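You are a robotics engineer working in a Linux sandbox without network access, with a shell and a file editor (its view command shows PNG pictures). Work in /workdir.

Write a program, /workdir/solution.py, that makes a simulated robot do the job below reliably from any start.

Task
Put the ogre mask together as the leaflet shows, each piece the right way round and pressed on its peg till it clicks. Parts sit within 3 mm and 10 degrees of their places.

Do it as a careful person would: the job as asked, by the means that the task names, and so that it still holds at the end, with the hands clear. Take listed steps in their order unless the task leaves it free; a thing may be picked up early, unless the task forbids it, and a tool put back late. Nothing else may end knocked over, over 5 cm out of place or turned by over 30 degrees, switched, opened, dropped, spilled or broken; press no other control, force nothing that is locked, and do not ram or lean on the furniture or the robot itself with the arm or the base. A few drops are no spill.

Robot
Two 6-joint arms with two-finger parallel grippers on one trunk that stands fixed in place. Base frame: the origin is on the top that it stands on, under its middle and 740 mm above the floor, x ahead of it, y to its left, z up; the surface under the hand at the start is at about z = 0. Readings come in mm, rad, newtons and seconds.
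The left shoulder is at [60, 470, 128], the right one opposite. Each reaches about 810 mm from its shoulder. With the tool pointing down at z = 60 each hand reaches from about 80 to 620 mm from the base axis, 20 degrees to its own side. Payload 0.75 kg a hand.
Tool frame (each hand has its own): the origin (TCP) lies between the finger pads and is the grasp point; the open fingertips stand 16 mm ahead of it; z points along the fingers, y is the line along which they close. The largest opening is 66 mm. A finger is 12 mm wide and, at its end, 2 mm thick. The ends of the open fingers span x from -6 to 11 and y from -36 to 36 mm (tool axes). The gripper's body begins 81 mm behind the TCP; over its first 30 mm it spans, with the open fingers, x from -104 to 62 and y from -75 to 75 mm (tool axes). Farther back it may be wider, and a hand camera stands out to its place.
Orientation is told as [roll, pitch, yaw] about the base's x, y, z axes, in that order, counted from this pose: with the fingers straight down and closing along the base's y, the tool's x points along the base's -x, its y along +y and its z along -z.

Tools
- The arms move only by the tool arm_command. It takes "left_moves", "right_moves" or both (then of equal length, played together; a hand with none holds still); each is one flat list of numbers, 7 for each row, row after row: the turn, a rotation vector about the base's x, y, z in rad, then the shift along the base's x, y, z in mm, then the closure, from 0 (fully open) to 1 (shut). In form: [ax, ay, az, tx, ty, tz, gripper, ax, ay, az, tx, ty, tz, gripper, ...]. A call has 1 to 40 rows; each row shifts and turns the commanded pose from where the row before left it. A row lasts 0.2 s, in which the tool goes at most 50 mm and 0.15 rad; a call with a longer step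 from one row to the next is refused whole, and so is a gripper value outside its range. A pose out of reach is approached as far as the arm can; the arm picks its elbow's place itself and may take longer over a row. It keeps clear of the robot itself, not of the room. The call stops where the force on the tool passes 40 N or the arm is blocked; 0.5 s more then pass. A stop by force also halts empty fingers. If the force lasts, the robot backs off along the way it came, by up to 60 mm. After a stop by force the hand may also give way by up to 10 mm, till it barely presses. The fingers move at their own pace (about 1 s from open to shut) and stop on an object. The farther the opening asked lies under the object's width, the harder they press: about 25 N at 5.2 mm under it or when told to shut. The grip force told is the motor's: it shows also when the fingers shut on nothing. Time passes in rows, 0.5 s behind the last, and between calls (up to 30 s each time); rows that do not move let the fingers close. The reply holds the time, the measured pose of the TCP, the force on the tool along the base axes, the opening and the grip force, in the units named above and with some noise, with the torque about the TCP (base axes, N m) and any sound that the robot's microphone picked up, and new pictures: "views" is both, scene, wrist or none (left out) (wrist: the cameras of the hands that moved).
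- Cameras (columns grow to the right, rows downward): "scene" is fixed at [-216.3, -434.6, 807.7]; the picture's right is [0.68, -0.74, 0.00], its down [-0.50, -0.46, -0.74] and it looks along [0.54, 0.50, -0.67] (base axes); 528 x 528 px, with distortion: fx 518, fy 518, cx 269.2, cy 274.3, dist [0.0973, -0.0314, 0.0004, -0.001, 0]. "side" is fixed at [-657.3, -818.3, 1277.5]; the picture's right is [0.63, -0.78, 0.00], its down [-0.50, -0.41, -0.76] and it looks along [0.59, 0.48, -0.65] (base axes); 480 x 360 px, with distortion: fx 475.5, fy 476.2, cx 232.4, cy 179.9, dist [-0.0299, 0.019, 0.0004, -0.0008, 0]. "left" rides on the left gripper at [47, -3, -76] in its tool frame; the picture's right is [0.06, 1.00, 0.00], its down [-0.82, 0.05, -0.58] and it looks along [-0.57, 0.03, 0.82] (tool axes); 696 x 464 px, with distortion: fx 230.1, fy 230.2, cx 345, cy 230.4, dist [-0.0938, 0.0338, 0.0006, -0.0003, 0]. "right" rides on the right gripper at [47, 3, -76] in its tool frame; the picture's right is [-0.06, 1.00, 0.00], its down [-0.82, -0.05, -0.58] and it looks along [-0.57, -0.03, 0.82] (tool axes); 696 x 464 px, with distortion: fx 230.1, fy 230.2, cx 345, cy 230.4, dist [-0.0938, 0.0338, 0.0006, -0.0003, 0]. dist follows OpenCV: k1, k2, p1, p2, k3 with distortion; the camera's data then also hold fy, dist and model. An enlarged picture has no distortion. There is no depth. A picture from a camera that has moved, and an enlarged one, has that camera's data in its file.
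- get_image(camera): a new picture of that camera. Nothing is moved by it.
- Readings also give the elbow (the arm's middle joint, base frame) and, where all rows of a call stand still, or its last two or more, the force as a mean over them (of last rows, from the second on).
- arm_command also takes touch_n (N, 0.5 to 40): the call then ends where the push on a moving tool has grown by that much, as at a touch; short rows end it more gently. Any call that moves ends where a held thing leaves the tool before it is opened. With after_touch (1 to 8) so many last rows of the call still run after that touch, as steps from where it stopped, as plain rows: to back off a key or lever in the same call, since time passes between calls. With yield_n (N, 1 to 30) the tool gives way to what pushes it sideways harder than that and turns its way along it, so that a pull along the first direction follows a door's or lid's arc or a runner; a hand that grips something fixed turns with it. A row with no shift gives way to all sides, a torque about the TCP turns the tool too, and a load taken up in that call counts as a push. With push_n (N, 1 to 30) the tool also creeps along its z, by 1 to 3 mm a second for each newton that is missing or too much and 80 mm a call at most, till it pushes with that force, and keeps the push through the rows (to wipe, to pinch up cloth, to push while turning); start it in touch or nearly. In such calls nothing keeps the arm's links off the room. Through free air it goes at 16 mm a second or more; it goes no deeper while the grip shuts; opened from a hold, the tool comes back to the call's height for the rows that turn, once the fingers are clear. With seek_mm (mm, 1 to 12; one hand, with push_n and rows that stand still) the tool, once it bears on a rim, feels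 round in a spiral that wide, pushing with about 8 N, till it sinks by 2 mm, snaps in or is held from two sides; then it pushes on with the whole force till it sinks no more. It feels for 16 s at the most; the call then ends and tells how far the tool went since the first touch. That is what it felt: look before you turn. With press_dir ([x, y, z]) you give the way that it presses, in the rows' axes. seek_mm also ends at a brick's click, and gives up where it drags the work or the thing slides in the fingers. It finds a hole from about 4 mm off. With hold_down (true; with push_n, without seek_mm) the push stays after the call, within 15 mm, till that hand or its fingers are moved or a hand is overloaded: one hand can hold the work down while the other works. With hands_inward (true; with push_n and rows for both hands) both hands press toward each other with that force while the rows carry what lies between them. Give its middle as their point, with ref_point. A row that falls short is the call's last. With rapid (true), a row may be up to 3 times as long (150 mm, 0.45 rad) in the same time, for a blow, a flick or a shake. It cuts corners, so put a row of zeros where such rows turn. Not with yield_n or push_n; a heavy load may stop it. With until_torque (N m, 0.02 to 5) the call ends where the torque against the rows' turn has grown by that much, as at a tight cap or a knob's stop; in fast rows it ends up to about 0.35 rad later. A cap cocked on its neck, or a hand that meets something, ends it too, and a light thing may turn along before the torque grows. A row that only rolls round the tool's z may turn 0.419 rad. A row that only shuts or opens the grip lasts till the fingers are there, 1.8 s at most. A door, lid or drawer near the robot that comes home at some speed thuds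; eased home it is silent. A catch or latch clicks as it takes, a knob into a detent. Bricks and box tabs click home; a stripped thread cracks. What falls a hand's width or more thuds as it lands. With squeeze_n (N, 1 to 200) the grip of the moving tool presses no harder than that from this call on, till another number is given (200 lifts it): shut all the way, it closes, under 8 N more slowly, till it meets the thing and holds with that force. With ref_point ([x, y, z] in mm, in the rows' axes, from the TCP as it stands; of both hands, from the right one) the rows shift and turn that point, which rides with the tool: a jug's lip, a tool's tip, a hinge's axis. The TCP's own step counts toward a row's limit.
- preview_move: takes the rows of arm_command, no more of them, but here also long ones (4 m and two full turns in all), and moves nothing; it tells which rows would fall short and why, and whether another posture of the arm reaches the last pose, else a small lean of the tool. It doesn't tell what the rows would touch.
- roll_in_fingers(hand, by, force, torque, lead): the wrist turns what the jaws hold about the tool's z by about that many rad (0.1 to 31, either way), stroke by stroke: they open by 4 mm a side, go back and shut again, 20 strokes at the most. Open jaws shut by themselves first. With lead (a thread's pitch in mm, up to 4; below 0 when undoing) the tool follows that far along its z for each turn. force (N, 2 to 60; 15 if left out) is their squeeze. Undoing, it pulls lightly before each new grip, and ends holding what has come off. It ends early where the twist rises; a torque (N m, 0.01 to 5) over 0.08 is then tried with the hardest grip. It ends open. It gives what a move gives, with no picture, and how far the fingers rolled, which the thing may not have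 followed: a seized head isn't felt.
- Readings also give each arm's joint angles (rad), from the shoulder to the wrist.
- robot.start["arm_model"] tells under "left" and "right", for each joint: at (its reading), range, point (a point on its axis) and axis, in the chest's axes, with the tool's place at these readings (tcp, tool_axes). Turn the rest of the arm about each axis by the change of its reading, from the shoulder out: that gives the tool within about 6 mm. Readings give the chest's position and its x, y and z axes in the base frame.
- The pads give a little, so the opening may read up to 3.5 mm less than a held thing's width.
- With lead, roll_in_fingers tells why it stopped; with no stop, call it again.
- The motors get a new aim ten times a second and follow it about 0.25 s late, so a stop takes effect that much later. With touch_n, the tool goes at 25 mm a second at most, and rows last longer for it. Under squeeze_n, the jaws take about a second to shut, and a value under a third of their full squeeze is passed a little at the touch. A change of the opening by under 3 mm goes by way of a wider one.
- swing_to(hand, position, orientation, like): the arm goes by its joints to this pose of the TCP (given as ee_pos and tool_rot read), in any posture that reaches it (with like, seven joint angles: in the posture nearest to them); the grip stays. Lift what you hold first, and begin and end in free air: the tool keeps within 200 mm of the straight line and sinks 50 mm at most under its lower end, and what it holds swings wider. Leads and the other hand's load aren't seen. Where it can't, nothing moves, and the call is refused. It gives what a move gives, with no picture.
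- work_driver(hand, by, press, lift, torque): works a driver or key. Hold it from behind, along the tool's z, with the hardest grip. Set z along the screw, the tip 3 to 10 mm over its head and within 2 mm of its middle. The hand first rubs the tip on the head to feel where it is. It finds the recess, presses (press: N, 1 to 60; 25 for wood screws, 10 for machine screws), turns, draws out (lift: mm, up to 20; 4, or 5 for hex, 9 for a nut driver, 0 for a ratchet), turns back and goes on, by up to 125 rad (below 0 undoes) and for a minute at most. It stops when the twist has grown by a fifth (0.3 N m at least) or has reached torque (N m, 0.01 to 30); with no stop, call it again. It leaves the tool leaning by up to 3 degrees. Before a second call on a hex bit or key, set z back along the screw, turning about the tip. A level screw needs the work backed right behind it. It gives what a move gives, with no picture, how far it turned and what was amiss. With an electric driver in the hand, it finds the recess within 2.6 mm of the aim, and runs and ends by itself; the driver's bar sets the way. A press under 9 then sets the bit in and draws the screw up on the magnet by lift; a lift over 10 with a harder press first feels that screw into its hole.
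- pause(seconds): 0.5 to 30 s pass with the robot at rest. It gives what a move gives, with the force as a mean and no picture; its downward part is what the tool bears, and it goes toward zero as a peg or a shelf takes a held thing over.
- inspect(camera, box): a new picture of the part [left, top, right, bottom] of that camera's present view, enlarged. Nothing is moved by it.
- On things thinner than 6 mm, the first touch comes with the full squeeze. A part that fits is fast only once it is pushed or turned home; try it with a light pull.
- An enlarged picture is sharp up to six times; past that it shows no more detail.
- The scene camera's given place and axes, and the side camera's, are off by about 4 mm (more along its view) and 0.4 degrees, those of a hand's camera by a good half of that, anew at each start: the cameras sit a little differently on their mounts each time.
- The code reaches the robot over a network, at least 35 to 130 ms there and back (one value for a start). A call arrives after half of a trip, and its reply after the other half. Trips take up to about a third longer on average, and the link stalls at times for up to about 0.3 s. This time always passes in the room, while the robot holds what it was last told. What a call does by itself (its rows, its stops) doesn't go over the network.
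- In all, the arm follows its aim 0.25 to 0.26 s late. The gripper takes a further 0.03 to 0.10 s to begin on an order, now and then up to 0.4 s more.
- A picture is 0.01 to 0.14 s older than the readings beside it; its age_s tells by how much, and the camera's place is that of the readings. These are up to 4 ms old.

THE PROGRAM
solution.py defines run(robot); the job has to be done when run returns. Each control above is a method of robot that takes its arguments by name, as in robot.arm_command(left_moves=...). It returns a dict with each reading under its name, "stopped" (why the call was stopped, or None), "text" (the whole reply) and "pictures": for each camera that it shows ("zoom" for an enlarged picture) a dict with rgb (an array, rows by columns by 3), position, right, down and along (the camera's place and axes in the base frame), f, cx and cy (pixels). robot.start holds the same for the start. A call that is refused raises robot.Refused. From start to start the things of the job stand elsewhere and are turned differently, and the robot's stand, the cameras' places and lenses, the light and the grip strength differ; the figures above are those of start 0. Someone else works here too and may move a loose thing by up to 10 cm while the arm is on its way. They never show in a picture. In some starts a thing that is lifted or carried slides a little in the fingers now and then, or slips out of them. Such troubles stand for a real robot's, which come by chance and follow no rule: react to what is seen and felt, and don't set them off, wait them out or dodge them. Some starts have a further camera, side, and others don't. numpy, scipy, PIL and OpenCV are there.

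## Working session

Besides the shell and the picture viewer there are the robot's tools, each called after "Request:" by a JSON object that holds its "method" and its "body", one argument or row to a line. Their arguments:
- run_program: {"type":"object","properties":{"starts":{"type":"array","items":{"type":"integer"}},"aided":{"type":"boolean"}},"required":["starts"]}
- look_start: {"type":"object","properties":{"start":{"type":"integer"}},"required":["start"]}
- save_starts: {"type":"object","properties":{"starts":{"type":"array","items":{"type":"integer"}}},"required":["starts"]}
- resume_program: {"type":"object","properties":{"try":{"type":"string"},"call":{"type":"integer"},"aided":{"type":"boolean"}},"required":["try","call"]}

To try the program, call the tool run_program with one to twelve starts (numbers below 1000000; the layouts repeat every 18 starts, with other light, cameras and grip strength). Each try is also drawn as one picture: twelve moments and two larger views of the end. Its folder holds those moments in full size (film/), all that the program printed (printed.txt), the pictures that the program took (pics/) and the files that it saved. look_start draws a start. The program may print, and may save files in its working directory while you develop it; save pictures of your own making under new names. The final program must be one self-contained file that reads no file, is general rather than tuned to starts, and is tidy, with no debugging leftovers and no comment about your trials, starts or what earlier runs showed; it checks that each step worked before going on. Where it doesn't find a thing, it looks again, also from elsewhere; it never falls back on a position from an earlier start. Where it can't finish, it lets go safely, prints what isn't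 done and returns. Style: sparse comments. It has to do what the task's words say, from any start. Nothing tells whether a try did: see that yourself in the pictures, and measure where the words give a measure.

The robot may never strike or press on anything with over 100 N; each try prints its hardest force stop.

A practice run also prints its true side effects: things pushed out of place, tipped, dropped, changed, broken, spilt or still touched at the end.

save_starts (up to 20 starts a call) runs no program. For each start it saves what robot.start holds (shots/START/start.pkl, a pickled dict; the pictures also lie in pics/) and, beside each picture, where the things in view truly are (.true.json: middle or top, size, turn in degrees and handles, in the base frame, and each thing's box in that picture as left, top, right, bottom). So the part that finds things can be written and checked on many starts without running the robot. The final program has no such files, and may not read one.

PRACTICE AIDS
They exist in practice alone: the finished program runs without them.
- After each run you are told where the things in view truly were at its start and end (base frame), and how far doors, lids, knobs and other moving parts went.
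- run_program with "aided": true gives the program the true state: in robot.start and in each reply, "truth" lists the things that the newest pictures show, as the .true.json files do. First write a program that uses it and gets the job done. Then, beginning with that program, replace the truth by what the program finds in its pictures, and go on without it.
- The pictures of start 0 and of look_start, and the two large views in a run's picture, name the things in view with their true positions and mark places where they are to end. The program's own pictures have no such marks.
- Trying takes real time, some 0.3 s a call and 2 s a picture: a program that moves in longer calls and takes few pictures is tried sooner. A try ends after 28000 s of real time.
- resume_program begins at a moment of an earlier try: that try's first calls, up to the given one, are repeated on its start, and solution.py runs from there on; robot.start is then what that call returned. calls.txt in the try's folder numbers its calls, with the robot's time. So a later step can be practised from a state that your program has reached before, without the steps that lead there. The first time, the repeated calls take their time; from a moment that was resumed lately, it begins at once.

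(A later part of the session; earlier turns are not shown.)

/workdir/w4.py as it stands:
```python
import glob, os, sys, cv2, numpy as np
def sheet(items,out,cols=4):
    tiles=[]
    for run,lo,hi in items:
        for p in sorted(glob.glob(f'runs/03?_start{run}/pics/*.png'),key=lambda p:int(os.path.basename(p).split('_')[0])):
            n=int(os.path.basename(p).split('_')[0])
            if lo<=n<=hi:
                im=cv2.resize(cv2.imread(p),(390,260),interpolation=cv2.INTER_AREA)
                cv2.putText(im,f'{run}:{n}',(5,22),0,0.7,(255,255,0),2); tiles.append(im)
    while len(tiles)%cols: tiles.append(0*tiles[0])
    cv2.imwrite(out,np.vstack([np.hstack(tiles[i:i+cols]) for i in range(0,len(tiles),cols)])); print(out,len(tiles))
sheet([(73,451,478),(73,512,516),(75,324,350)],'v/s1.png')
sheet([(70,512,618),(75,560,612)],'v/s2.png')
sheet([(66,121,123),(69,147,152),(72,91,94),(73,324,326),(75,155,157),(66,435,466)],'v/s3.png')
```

```bash
cd /workdir && wc solution.py && sed -n 1,400p solution.py
```

```text
 1961 12527 98457 solution.py
"""Puts the ogre mask together in the leaflet's order.

The arm's readings are off by some millimetres and degrees, so every grasp and every
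fit is steered by the hand cameras: drawn models of the mask and of each piece are
fitted to the pictures. Lengths are in mm; poses are 4 x 4 matrices.
"""
from functools import cache, cached_property, lru_cache
from itertools import product

import cv2
import numpy as np
from numpy.lib.stride_tricks import sliding_window_view
from scipy.linalg import block_diag
from scipy.ndimage import gaussian_filter
from scipy.spatial import cKDTree
from scipy.spatial.transform import Rotation


class Setback(Exception):
    """A step didn't work out and has to be begun again."""


def check(condition, trouble):
    if not condition:
        raise Setback(trouble)


def cheapest(options, default=None):
    return min(options, key=lambda option: option[0], default=default)


def pose(shift=(0, 0, 0), turn=(0, 0, 0)):
    m = np.eye(4)
    m[:3, :3] = cv2.Rodrigues(np.array(turn, float))[0]
    m[:3, 3] = shift
    return m


def flat(x, y, z, yaw=0.0):
    return pose((x, y, z), (0, 0, yaw))


def lifted(m, height):
    return pose((0, 0, height)) @ m


def inv(m):
    return np.linalg.inv(m)


def carry(m, points):
    return np.asarray(points, float) @ m[:3, :3].T + m[:3, 3]


def turn_of(m):
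    return Rotation.from_matrix(m[:3, :3]).as_rotvec()


def twist(m):
    return np.r_[m[:3, 3], turn_of(m)]


def gap(a, b):
    """The shift and turn, about the fixed axes, that lead from one pose to another."""
    return np.r_[b[:3, 3] - a[:3, 3], turn_of(b @ inv(a))]


def yaw_of(m):
    return np.arctan2(m[1, 0] - m[0, 1], m[0, 0] + m[1, 1])


def lean_of(m):
    """What is left of a pose's turn without its yaw."""
    return turn_of(m @ flat(0, 0, 0, -yaw_of(m)))


def tilt_of(m):
    return np.arccos(np.clip(m[2, 2], -1, 1))


def wrap(angle):
    return (angle + np.pi) % (2 * np.pi) - np.pi


def norm(v):
    return np.linalg.norm(v, axis=-1)


def unit(v):
    return v / np.maximum(norm(v), 1e-9)[..., None]


# ---------------------------------------------------------------- models

WOOD, PALE, RED, BLACK = (160, 135, 90), (205, 175, 120), (190, 55, 45), (50, 44, 40)
GOLD, WHITE, GREEN, BLUE = (205, 150, 45), (225, 215, 190), (58, 104, 53), (48, 73, 122)
ORANGE, PINK, BROWN, IVORY = (225, 90, 48), (230, 134, 130), (74, 53, 40), (215, 199, 163)


def path(*numbers):
    return np.array(numbers, float).reshape(-1, 2)


def whole(half):
    """The closed outline of which this is the right half, from the top down."""
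    return np.vstack([half, half[-2:0:-1] * (-1, 1)])


def oval(x, y, a, b=None, n=32):
    t = (np.arange(n) + 0.5) * 2 * np.pi / n
    return np.c_[x + a * np.sin(t), y + (b or a) * np.cos(t)]


def oblong(x, y, a, b):
    return path(a, b, a, -b, -a, -b, -a, b) + (x, y)


def spiral(x, y, start, outer, inner, sweep):
    t = np.linspace(0, 1, 60)
    angle, radius = np.radians(start + sweep * t), outer + (inner - outer) * t
    return np.c_[x + radius * np.cos(angle), y + radius * np.sin(angle)]


def leaf(x0, y0, x1, y1, width):
    along = np.array([x1 - x0, y1 - y0])
    half = whole(path(0, 1, 0.8, 0.63, 1, 0.44, 1, 0.34, 0.77, 0.2, 0, 0))
    return (x0, y0) + half[:, 1:] * along + half[:, :1] * width * unit(along[::-1] * (1, -1))


def resample(line, step, closed):
    """Points at even steps along a line, with their left-hand normals."""
    line = np.vstack([line, line[:1]]) if closed else line
    run = np.r_[0, np.cumsum(norm(np.diff(line, axis=0)))]
    count = max(2, int(round(run[-1] / step)))
    at = lambda s: np.c_[np.interp(s, run, line[:, 0]), np.interp(s, run, line[:, 1])]
    s = (np.arange(count) + 0.5) * run[-1] / count
    return at(s), unit(at(s + 0.2) - at(s - 0.2))[:, ::-1] * (-1, 1)


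def lookup(image, uv):
    """Bilinear values of an image at points (..., 2); 0 outside it."""
    grid = uv.reshape(-1, uv.shape[-2], 2).astype(np.float32)
    values = cv2.remap(image, grid, None, cv2.INTER_LINEAR)
    return values.reshape(uv.shape[:-1] + image.shape[2:])


def fill(image, uv, colour, line=cv2.LINE_8):
    cv2.fillPoly(image, [np.round(np.clip(uv, -1e5, 1e5) * 16).astype(np.int32)], colour, line, 4)


class Model:
    """An upright body with a rounded, painted top. Marks are (colour, line, width),
    filled where the width is 0, and are painted on both sides of the y axis. It looks
    the same after a turn by `period`, which is 0 for a round one."""
    SCALE = 8

    def __init__(self, colour, outline, wall, top, rounding, marks=(), ridge=None, period=2 * np.pi):
        self.colour, self.outline, self.marks, self.period = colour, outline, marks, period
        self.wall, self.top, self.rounding, self.ridge = wall, top, rounding, ridge
        self.radius = norm(outline).max()
        self.rim, self.outward = resample(outline, 1.2, True)
        self.span = int(self.radius) + 10
        size = 2 * self.span * self.SCALE + 1
        inside = np.zeros((size, size), np.uint8)
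        fill(inside, self.texel(outline), 1)
        self.depth = np.maximum(cv2.distanceTransform(inside, cv2.DIST_L2, 5) - 1, 0) / self.SCALE
        texture = np.full((size, size, 3), colour, np.uint8)
        edges = []
        for paint, line, width in marks:
            for side in (1, -1) if abs(line[:, 0].min() + line[:, 0].max()) > 0.1 else (1,):
                uv = self.texel(line * (side, 1))
                if width:
                    cv2.polylines(texture, [np.round(uv * 16).astype(np.int32)], False, paint,
                                  max(1, round(width * self.SCALE) - 1), cv2.LINE_AA, 4)
                else:
                    fill(texture, uv, paint)
                edges.append(np.hstack(resample(line * (side, 1), 1.5, not width)))
        self.edges = np.vstack(edges) if edges else np.zeros((0, 4))
        self.texture = texture

    @cached_property
    def underside(self):
        """The flat base with the socket. Except on the round pieces, it bears the top's marks."""
        hollow = tuple(int(0.45 * value) for value in self.colour)
        marks = [*self.marks, (hollow, oblong(0, 0, 7.35, 3.85), 0)]
        return Model(self.colour, self.outline, 0, 0, 1, marks if self.period else [(hollow, 0.365 * self.outline, 0)])

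    @cached_property
    def facets(self):
        """Points all over the surface, and the outward area that each stands for."""
        cell = np.sqrt((self.depth > 0).sum() / 45) / self.SCALE
        xy = (np.dstack(np.indices((41, 41))).reshape(-1, 2) - 20.0) * cell
        xy = xy[lookup(self.depth, self.texel(xy[None]))[0] > 0]
        rim, outward = resample(self.outline, cell, True)
        heights = self.height((rim - 0.2 * self.rounding * outward)[None]).T
        walls = [np.c_[rim, part * heights, outward * heights * cell / 3, 0 * heights] for part in (0.1, 0.5, 0.9)]
        caps = [np.c_[xy, z, 0 * xy, np.full(len(xy), side * cell ** 2)]
                for z, side in ((self.height(xy[None])[0], 1), (np.zeros(len(xy)), -1))]
        return np.hsplit(np.vstack(walls + caps).astype(np.float32), 2)

    @cached_property
    def colours(self):
        """Those that make up much of the top."""
        colours, counts = np.unique(self.texture[self.depth > 0], axis=0, return_counts=True)
        return list(colours[counts > 0.08 * counts.sum()])

    def texel(self, xy):
        return (xy + self.span) * self.SCALE

    def height(self, xy):
        slope = 1 if self.ridge is None else np.interp(xy[..., 1], *self.ridge.T)
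        inset = np.minimum(lookup(self.depth, self.texel(xy)) / self.rounding, 1)
        return slope * (self.wall + (self.top - self.wall) * np.sqrt(1 - (1 - inset) ** 2))

    def surface(self, xy):
        return np.concatenate([xy, self.height(xy)[..., None]], -1)

    @lru_cache(maxsize=4)
    def blurred(self, blur):
        return cv2.GaussianBlur(self.texture, (0, 0), blur * self.SCALE)

    def paint(self, xy, blur):
        return lookup(self.blurred(blur), self.texel(xy)).astype(np.float32)

    @cache
    def profiles(self, step):
        """Each painted edge's place, the way across it, and how the colour varies along that way."""
        xy = self.edges[:, None, :2] + np.arange(-5, 6)[:, None] * step * self.edges[:, None, 2:]
        colours, points = self.paint(xy, 0.8 * step), self.surface(xy)
        across = (points[:, 7] - points[:, 3]) / (4 * step)
        across[:, 2] = np.clip(across[:, 2], -1, 1)
        return points[:, 5], across, colours - colours.mean(1, keepdims=True)

    def corners(self):
        low, high = self.outline.min(0), self.outline.max(0)
        return np.array([(x, y, z) for x in (low[0], high[0]) for y in (low[1], high[1]) for z in (0, self.top)])

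    @cache
    def rings(self):
        """The body as level rings of points, from its foot up."""
        insets = self.rounding * np.array([0, 0.03, 0.08, 0.15, 0.25, 0.4, 0.6, 0.85])
        xy = self.rim - insets[:, None, None] * self.outward
        stray = lookup(self.depth, self.texel(xy)) < 0.4 * insets[:, None] - 0.1
        upper = self.surface(np.where(stray[..., None], self.rim, xy))
        return np.concatenate([[np.c_[self.rim, np.zeros(len(self.rim))]], upper])


class Mask(Model):
    """The blank. Its origin is the foot of the nose's peg; y runs to the forehead."""

    def __init__(self, outline, ear, skin, marks):
        grounds = [(RED, ear, 0), (BLACK, outline, 0)]
        super().__init__(WOOD, outline, 0, 0, 1, grounds + [(RED, skin, 0)] + marks)
        self.skin = skin
        rounded = lookup(self.depth, self.texel(self.edges[None, :, :2]))[0] < 5
        on_ear = (abs(self.edges[:, 0]) > 78) & (abs(self.edges[:, 0]) < 103) & (abs(self.edges[:, 1] - 8) < 8)
        self.edges = self.edges[~rounded | on_ear]

    def height(self, xy):
        return np.where(abs(xy[..., 0]) > 76, EAR_LEVEL, 0.0)


FACE_Z, EAR_LEVEL, PEG_HEIGHT = 30.0, -15.6, 8.0
FLAT_PEGS = [(0, 0, 0), (0, 87.9, 0), (0, -38, 0), (0, -72.1, 0), (36, 57, 0), (89.8, 8, EAR_LEVEL)]
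EYE_PEG = (34.1, 26, 0)

MASK = Mask(
    whole(path(0, 109, 40, 106, 55, 101, 67, 88, 74, 50, 75, 10, 72, -30, 62, -65, 46, -89, 24, -104, 0, -107)),
    path(89, 50, 103, 44, 109, 28, 109, -8, 103, -25, 89, -31, 75, -25, 71, 10, 75, 44),
    whole(path(0, 72.2, 30.4, 71.8, 46.5, 67.9, 58, 59.9, 65.9, 46.6, 68.4, 29, 75.4, 19.1, 72.4, -29.2, 62.9, -38.1,
               56.7, -54.6, 48.2, -68.4, 36.1, -81.3, 22.7, -88.6, 0, -90.5)),
    [(PALE, oblong(x, y, 11.2, 6.15), 0) for x, y, _ in FLAT_PEGS]
    + [(PALE, oval(*EYE_PEG[:2], 10), 0), (GOLD, oval(0, 62.05, 3.6), 0),
       (BLACK, spiral(46, -8.15, 114, 12.47, 1.53, 601), 0.9),
       (BLACK, path(7.9, 51.9, 4.5, 45.6, 3.2, 41.4, 2.1, 36.1), 0.9),
       (BLACK, path(22.6, 7.7, 27.9, 6, 33.5, 5.3, 39.7, 6.5, 52, 11.9), 0.9)]
    + [(PALE, spiral(x, y, a, 4.55, 0.5, 610), 0.7) for x, y, a in [
        (59.9, 67.85, -156), (66.9, 49.9, -123), (56.85, -62.7, 17), (46.8, -76.9, 170), (36, -87.9, -101),
        (21.9, -96, 180), (7.95, -97.9, 101)]])


def painted_leaf(colour, x0, y0, x1, y1, width, rim):
    tip = unit(np.array([x1 - x0, y1 - y0])) * rim
    return [(BLACK, leaf(x0, y0, x1, y1, width), 0),
            (colour, leaf(*(x0, y0) + 1.5 * tip, *(x1, y1) - 2.6 * tip, width - rim), 0)]


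# Each piece has its origin at the mouth of its socket and lies as on the mask.
PIECES = {
    'nose': Model(
        ORANGE, whole(path(0, 28.4, 5.7, 28.3, 7.1, 27.6, 8.5, 25.9, 9.7, 22.6, 10.4, 18.2, 10.7, 13.2, 11.5, 8.1,
                           12.9, 3.6, 14.7, 0.8, 17.6, -1.5, 19.9, -4.2, 21.3, -8, 21.5, -11.4, 20.7, -14.9,
                           18.3, -18.5, 14.5, -21.1, 9.5, -22.9, 4.4, -23.6, 0, -23.7)),
        21.4, 30, 8,
        [(BLACK, spiral(12, -12, 57, 6, 0.7, 612), 0.9),
         (BLACK, path(-6, 13, 0, 15, 6, 13), 0.65), (BLACK, path(-6, 8, 0, 10, 6, 8), 0.65)],
        ridge=path(-12, 1, 0, 0.92, 12, 0.785, 29, 0.6)),
    'eye': Model(IVORY, oval(0, 0, 15.05, n=48), 7.2, 19, 15,
                 [(GOLD, oval(0, 0, 7.55), 0), (BLACK, oval(0, 0, 4.95), 0)], period=0),
    'diadem': Model(
        GOLD, whole(path(0, 31.9, 7.2, 25.3, 15.1, 18.7, 19.7, 15.9, 24.3, 14.8, 27.5, 15.1, 31.5, 15.6, 34.4, 14.9,
                         37.1, 12.8, 40.7, 9.7, 44.6, 8, 49.2, 7.8, 52.2, 6.3, 54.8, 2.3, 56.4, -2.9, 57, -8.2,
                         56.1, -11.6, 54.1, -12.7, 0, -13)),
        12.4, 15, 5,
        painted_leaf(RED, 0, 12.2, 0, 25.9, 3.5, 0.45) + painted_leaf(RED, 15.9, -5, 19.2, 11.4, 4.1, 0.5)
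        + painted_leaf(GREEN, 26.9, -4.9, 31.7, 9.4, 3.7, 0.45) + painted_leaf(RED, 37.9, -4.7, 43.9, 7.1, 3.2, 0.45)
        + [(BLACK, path(-53, -7, 53, -7), 0.5)] + [(WHITE, oval(x, -9.7, 1.6, n=12), 0) for x in range(0, 51, 5)]),
    'eyebrow': Model(
        BLACK, whole(path(0, 9.5, 6, 9.2, 12.9, 7.8, 18.5, 5.3, 22.5, 1.6, 24.8, -2.5, 25.5, -6.2, 24.8, -8.7,
                          22.2, -9.5, 17.2, -8.5, 9.7, -6.7, 4.7, -6.1, 0, -6)),
        11.7, 15, 4.6,
        [(WHITE, path(3 + 3 * i, 4.85 - 0.6 * i, 1.2 + 3 * i, -3.9 - 0.37 * i), 0.45) for i in range(7)]),
    'mouth': Model(
        PINK, whole(path(0, 11.7, 15.3, 11.3, 22, 11.8, 27, 13.1, 30.7, 14.5, 32.7, 14.6, 34.8, 13.3, 36.4, 10.3,
                         36.9, 7, 36.3, 2.4, 34, -2.9, 30, -7.6, 24.7, -11.5, 18.7, -13.7, 12.7, -14.6, 0, -14.8)),
        12.1, 14.8, 5,
        [(BLACK, whole(path(0, 3.7, 4, 5.9, 13.2, 6.5, 24.7, 6.5, 31, 13.6, 28.8, -0.85, 25.9, -6.5, 21.3, -7.5,
                            19.8, -5.9, 15.9, -7.3, 4, -7.7, 0, -5.8)), 0),
         (WHITE, path(30, 11.6, 27.9, -0.65, 25.4, -5.7, 21.6, -6.7, 20.7, -4.8, 21.9, -0.65, 25.2, 5.8), 0)]
        + [(WHITE, whole(path(0, 5.1, 1.5, 5.1, 2.8, 2.3, 2.8, -2.3, 1.5, -5.1, 0, -5.1)) + (x, -0.15), 0)
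           for x in (3.1, 9.35, 15.6)]),
    'moustache': Model(
        BROWN, whole(path(0, 7.9, 5, 8.15, 13.7, 8.85, 21, 8.4, 28.3, 6.8, 34.3, 5.4, 38.3, 5, 42.3, 5.5, 46, 7.5,
                          49.3, 10.8, 51.3, 12.3, 52.8, 11.6, 54, 7.8, 53.6, 3.8, 51.2, -0.7, 46.4, -6, 40.3, -9.7,
                          33, -11.6, 23, -12.25, 15.7, -11.75, 9, -10.25, 4.3, -9.4, 0, -9.25)),
        12, 15.2, 6.5,
        [(GOLD, path(*line, 50, 7.8), 0.6) for line in [
            (2, 6.9, 15.7, 5.3, 25.7, 3.2, 31, 2.1, 35.5, 1.75, 40, 2.3, 43, 3.4, 46, 5.1),
            (2, 2.85, 16.3, 1.4, 26.3, 0, 33, -0.6, 37.5, -0.2, 41, 1, 44, 2.9),
            (2, -1.15, 16.3, -2.6, 26.3, -3.3, 32.3, -3.3, 36, -2.5, 39.5, -1, 43, 1.3),
            (2, -5.15, 12, -6.3, 19, -6.7, 26.3, -6.55, 33, -5.7, 38, -3.7, 42, -0.8, 46, 3.2)]]),
    'ear ornament': Model(
        GREEN, whole(path(0, 35.8, 4.8, 29, 8.7, 22.3, 11.2, 16, 12.3, 9.7, 12.7, 0, 12.3, -9.7, 11.2, -16,
                          8.7, -22.3, 4.8, -29, 0, -35.8)),
        16.5, 20, 6,
        painted_leaf(GOLD, 0, 7.55, 0, 31.8, 5.6, 0.6) + painted_leaf(GOLD, 0, -7.55, 0, -31.8, 5.6, 0.6)
        + [(BLACK, oval(0, 0, 7.15), 0), (GOLD, oval(0, 0, 6.6), 0), (RED, oval(0, 0, 3.5), 0)], period=np.pi),
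    'jewel': Model(BLUE, oval(0, 0, 9.95, n=48), 6.7, 16, 10, period=0),
}


# ---------------------------------------------------------------- vision

FINE = [(1.1, 5), (0.7, 4), (0.45, 3)]


class View:
    """One picture; `read` is its camera's pose by the arm's readings."""

    def __init__(self, picture):
        self.rgb = np.asarray(picture['rgb'], np.float32)
        self.f, self.fy = picture['f'], picture.get('fy', picture['f'])
        self.centre = np.array([picture['cx'], picture['cy']])
        self.dist = picture.get('dist', np.zeros(5))
        axes = np.array([picture['right'], picture['down'], picture['along']]).T
        self.read = pose(picture['position'], Rotation.from_matrix(axes).as_rotvec())
        self.size = np.array(self.rgb.shape[1::-1])
        self.blurs = {}

    def blurred(self, pixels):
        level = round(3 * np.log2(max(pixels, 0.4)))
        if level not in self.blurs:
            self.blurs[level] = cv2.GaussianBlur(self.rgb, (0, 0), 2 ** (level / 3))
        return self.blurs[level]

    def pixel(self, points):
        """Where points given in the camera's frame show."""
        xy = np.clip(points[..., :2] / np.maximum(points[..., 2:], 1e-3), -3, 3)
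        x, y = xy[..., 0], xy[..., 1]
        r2 = x * x + y * y
        k1, k2, p1, p2 = self.dist[:4]
        gain = 1 + k1 * r2 + k2 * r2 * r2
        u = x * gain + 2 * p1 * x * y + p2 * (r2 + 2 * x * x)
        v = y * gain + p1 * (r2 + 2 * y * y) + 2 * p2 * x * y
        return np.stack([u * self.f, v * self.fy], -1) + self.centre

    def shows(self, uv, margin=1):
        return ((uv >= margin) & (uv <= self.size - 1 - margin)).all(-1)

    def blank(self):
        return np.zeros(self.rgb.shape[:2], np.uint8)

    def cover(self, image, points):
        """Marks the convex hull of points given in the camera's frame."""
        points = points[points[:, 2] > 5]
        if len(points) > 2:
            fill(image, cv2.convexHull(self.pixel(points).astype(np.float32))[:, 0], 255)

    def cover_piece(self, image, model, place):
        rings = self.pixel(carry(place, model.rings()))
        ribs = rings[:, ::3].swapaxes(0, 1)
        for patch in [*rings, *np.hstack([ribs, np.roll(ribs, 1, 0)[:, ::-1]])]:
            fill(image, patch, 255)

    def rectify(self, plane, xs, ys):
        """The picture on a grid of a plane whose pose in the camera's frame is given."""
        x, y = np.meshgrid(xs, ys)
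        uv = self.pixel(carry(plane, np.dstack([x, y, 0 * x])))
        return lookup(self.rgb, uv), uv
```

```bash
cd /workdir && sed -n '1,/^sheet/p' w4.py | head -n -1 > w9.py && cat >> w9.py <<'E'
sheet([(95,377,441)],'v/s9.png')
E
python w9.py; sed -n '375,412p' runs/035_start95/calls.txt | cut -c1-220; tail -3 runs/035_start95/calls.txt | cut -c1-300; ls runs | tail -30; python -c "
import cv2; print(cv2.imread('/workdir/runs/035_start95/film.png').shape)"
```

```text
v/s9.png 16
375 493.9 s arm_command
376 495.1 s arm_command
377 496.5 s arm_command
378 496.6 s inspect
379 497.9 s arm_command
380 499.7 s arm_command
381 500.8 s arm_command
382 500.9 s inspect
383 502.6 s arm_command
384 503.8 s arm_command
385 504.8 s arm_command
386 506.7 s arm_command
387 508.6 s arm_command
388 510.0 s arm_command
389 514.7 s arm_command
390 518.5 s arm_command
391 519.5 s arm_command
392 519.6 s get_image
393 521.3 s arm_command
394 521.4 s inspect
395 522.9 s arm_command
396 524.1 s arm_command
397 525.1 s arm_command
398 526.3 s arm_command
399 527.7 s arm_command
400 527.9 s inspect
401 529.3 s arm_command
402 531.5 s arm_command
403 531.6 s inspect
404 533.2 s arm_command
405 534.4 s arm_command
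406 535.4 s arm_command
407 536.5 s arm_command
408 536.6 s inspect
409 537.8 s arm_command
410 538.8 s arm_command
411 539.8 s arm_command
412 540.8 s arm_command
709 920.7 s arm_command
710 920.8 s inspect
711 925.1 s arm_command
031_start70
031_start71
031_start72
031_start73
031_start74
031_start75
032_start70
032_start75
032_start76
032_start77
032_start78
032_start79
033_start80
033_start81
033_start82
033_start83
033_start84
033_start85
034_start86
034_start87
034_start88
034_start89
034_start90
034_start91
035_start92
035_start93
035_start94
035_start95
035_start96
035_start97
(1000, 1280, 3)
```

View /workdir/v/s9.png

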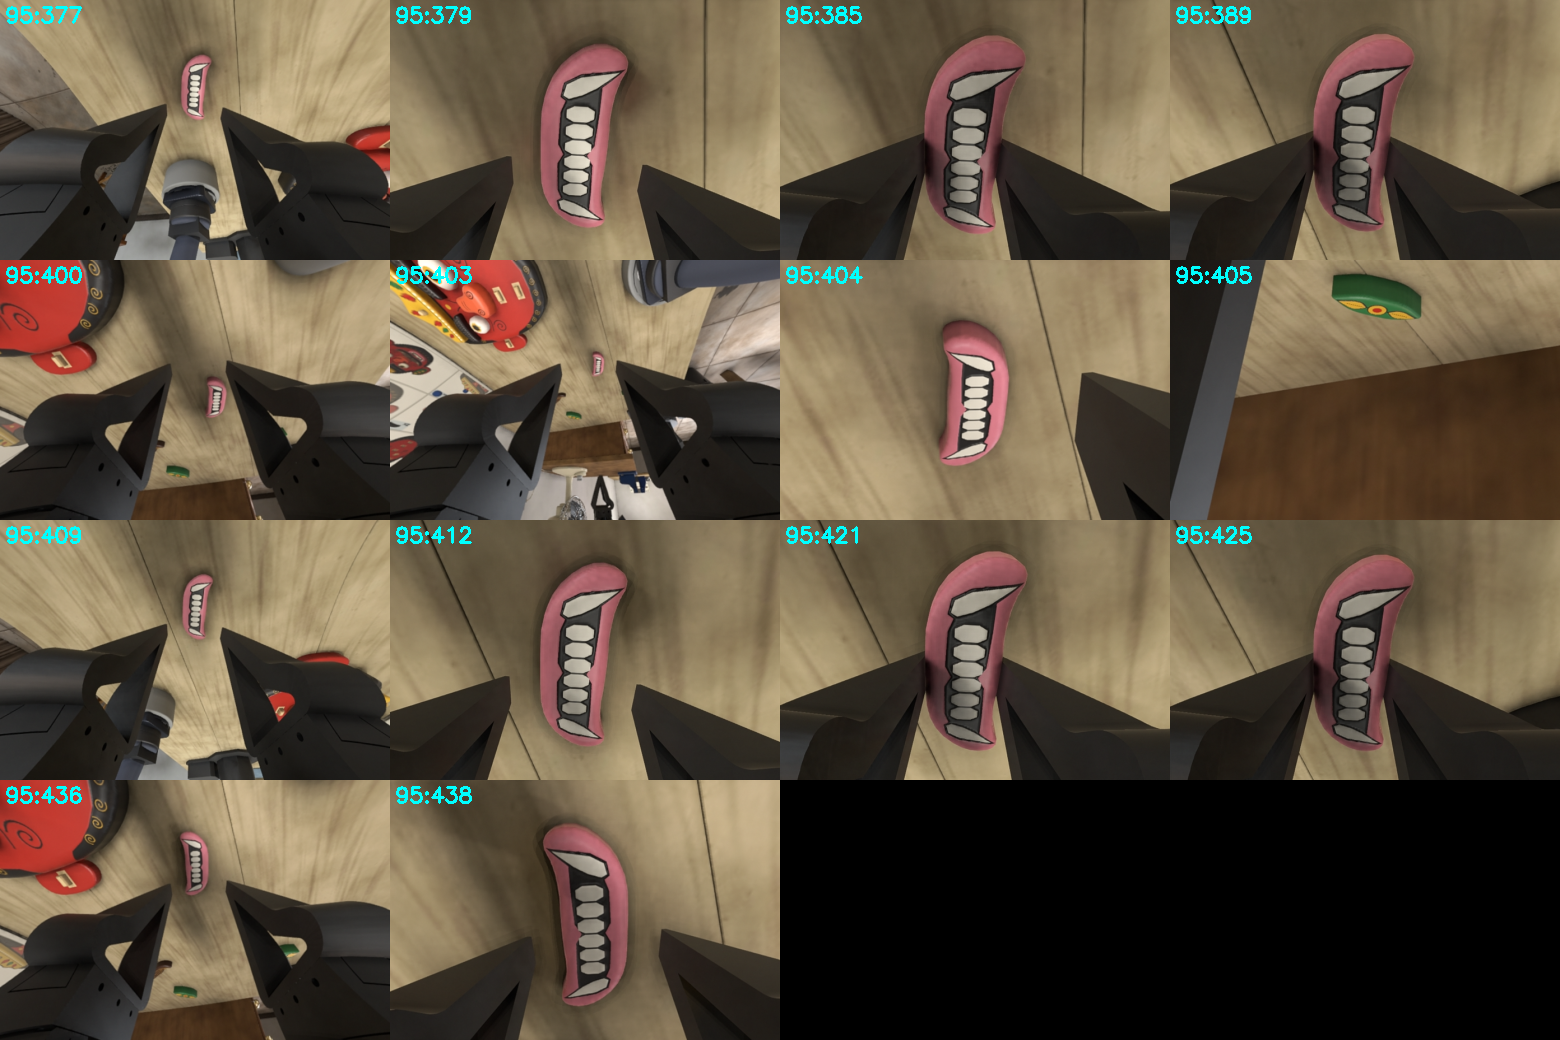

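View /workdir/runs/035_start95/film.png

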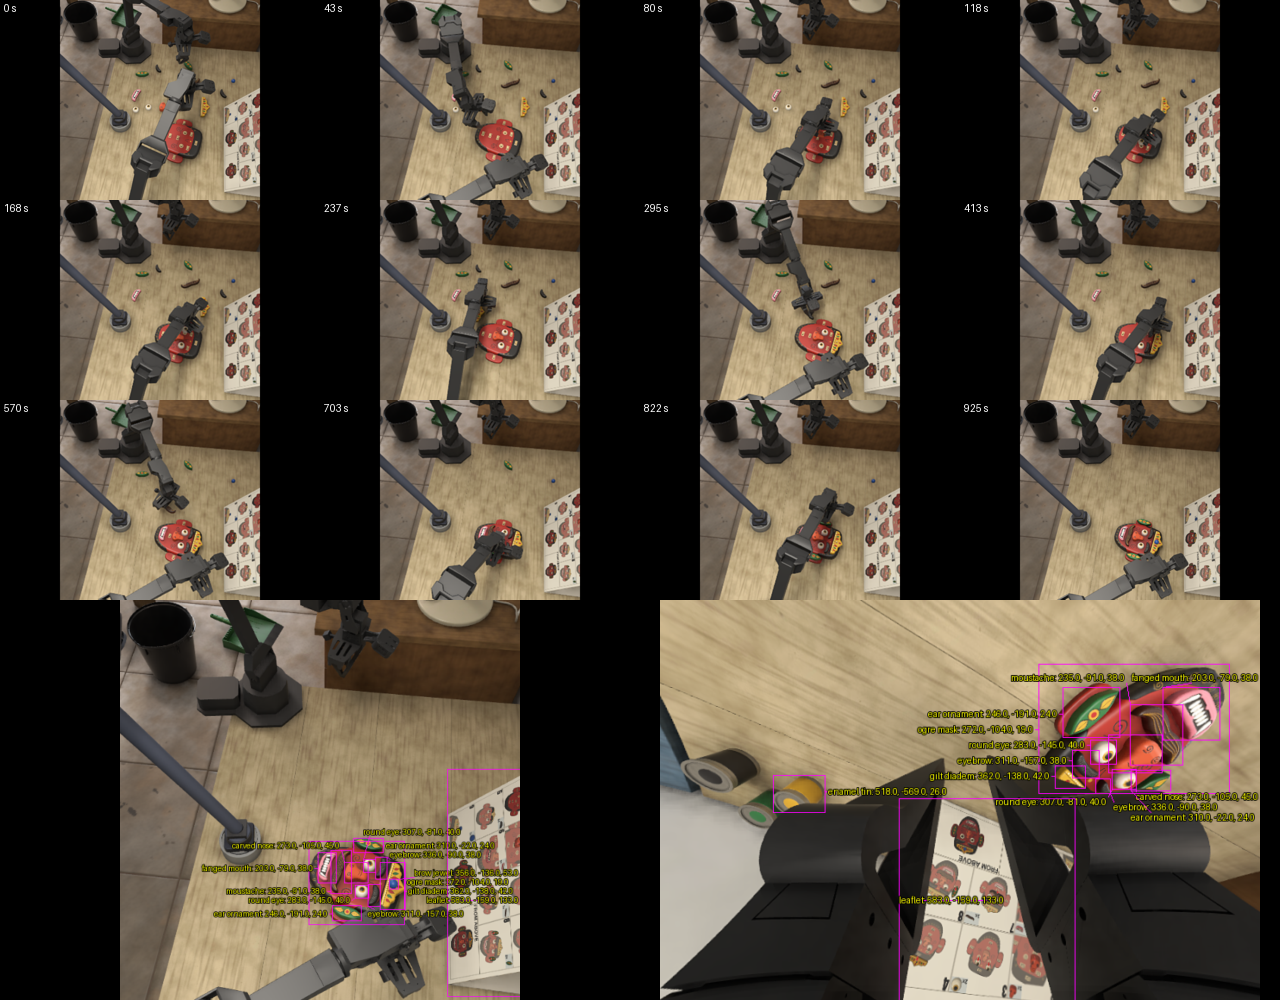

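```bash
cd /workdir && python - <<'E'
import cv2, numpy as np
for name,ss in (('a',(92,93)),('b',(94,95)),('c',(96,97))):
    rows=[]
    for s in ss:
        im=cv2.imread(f'runs/035_start{s}/film.png')[600:]
        im=np.hstack([im[:,120:520],im[:,660:1260]])
        im=cv2.resize(im,None,fx=1.9,fy=1.9,interpolation=cv2.INTER_CUBIC)
        cv2.putText(im,str(s),(5,35),0,1.2,(255,255,0),2); rows.append(im)
    cv2.imwrite(f'v/end_{name}.png',np.vstack(rows))
E
```

```text
(no output)
```

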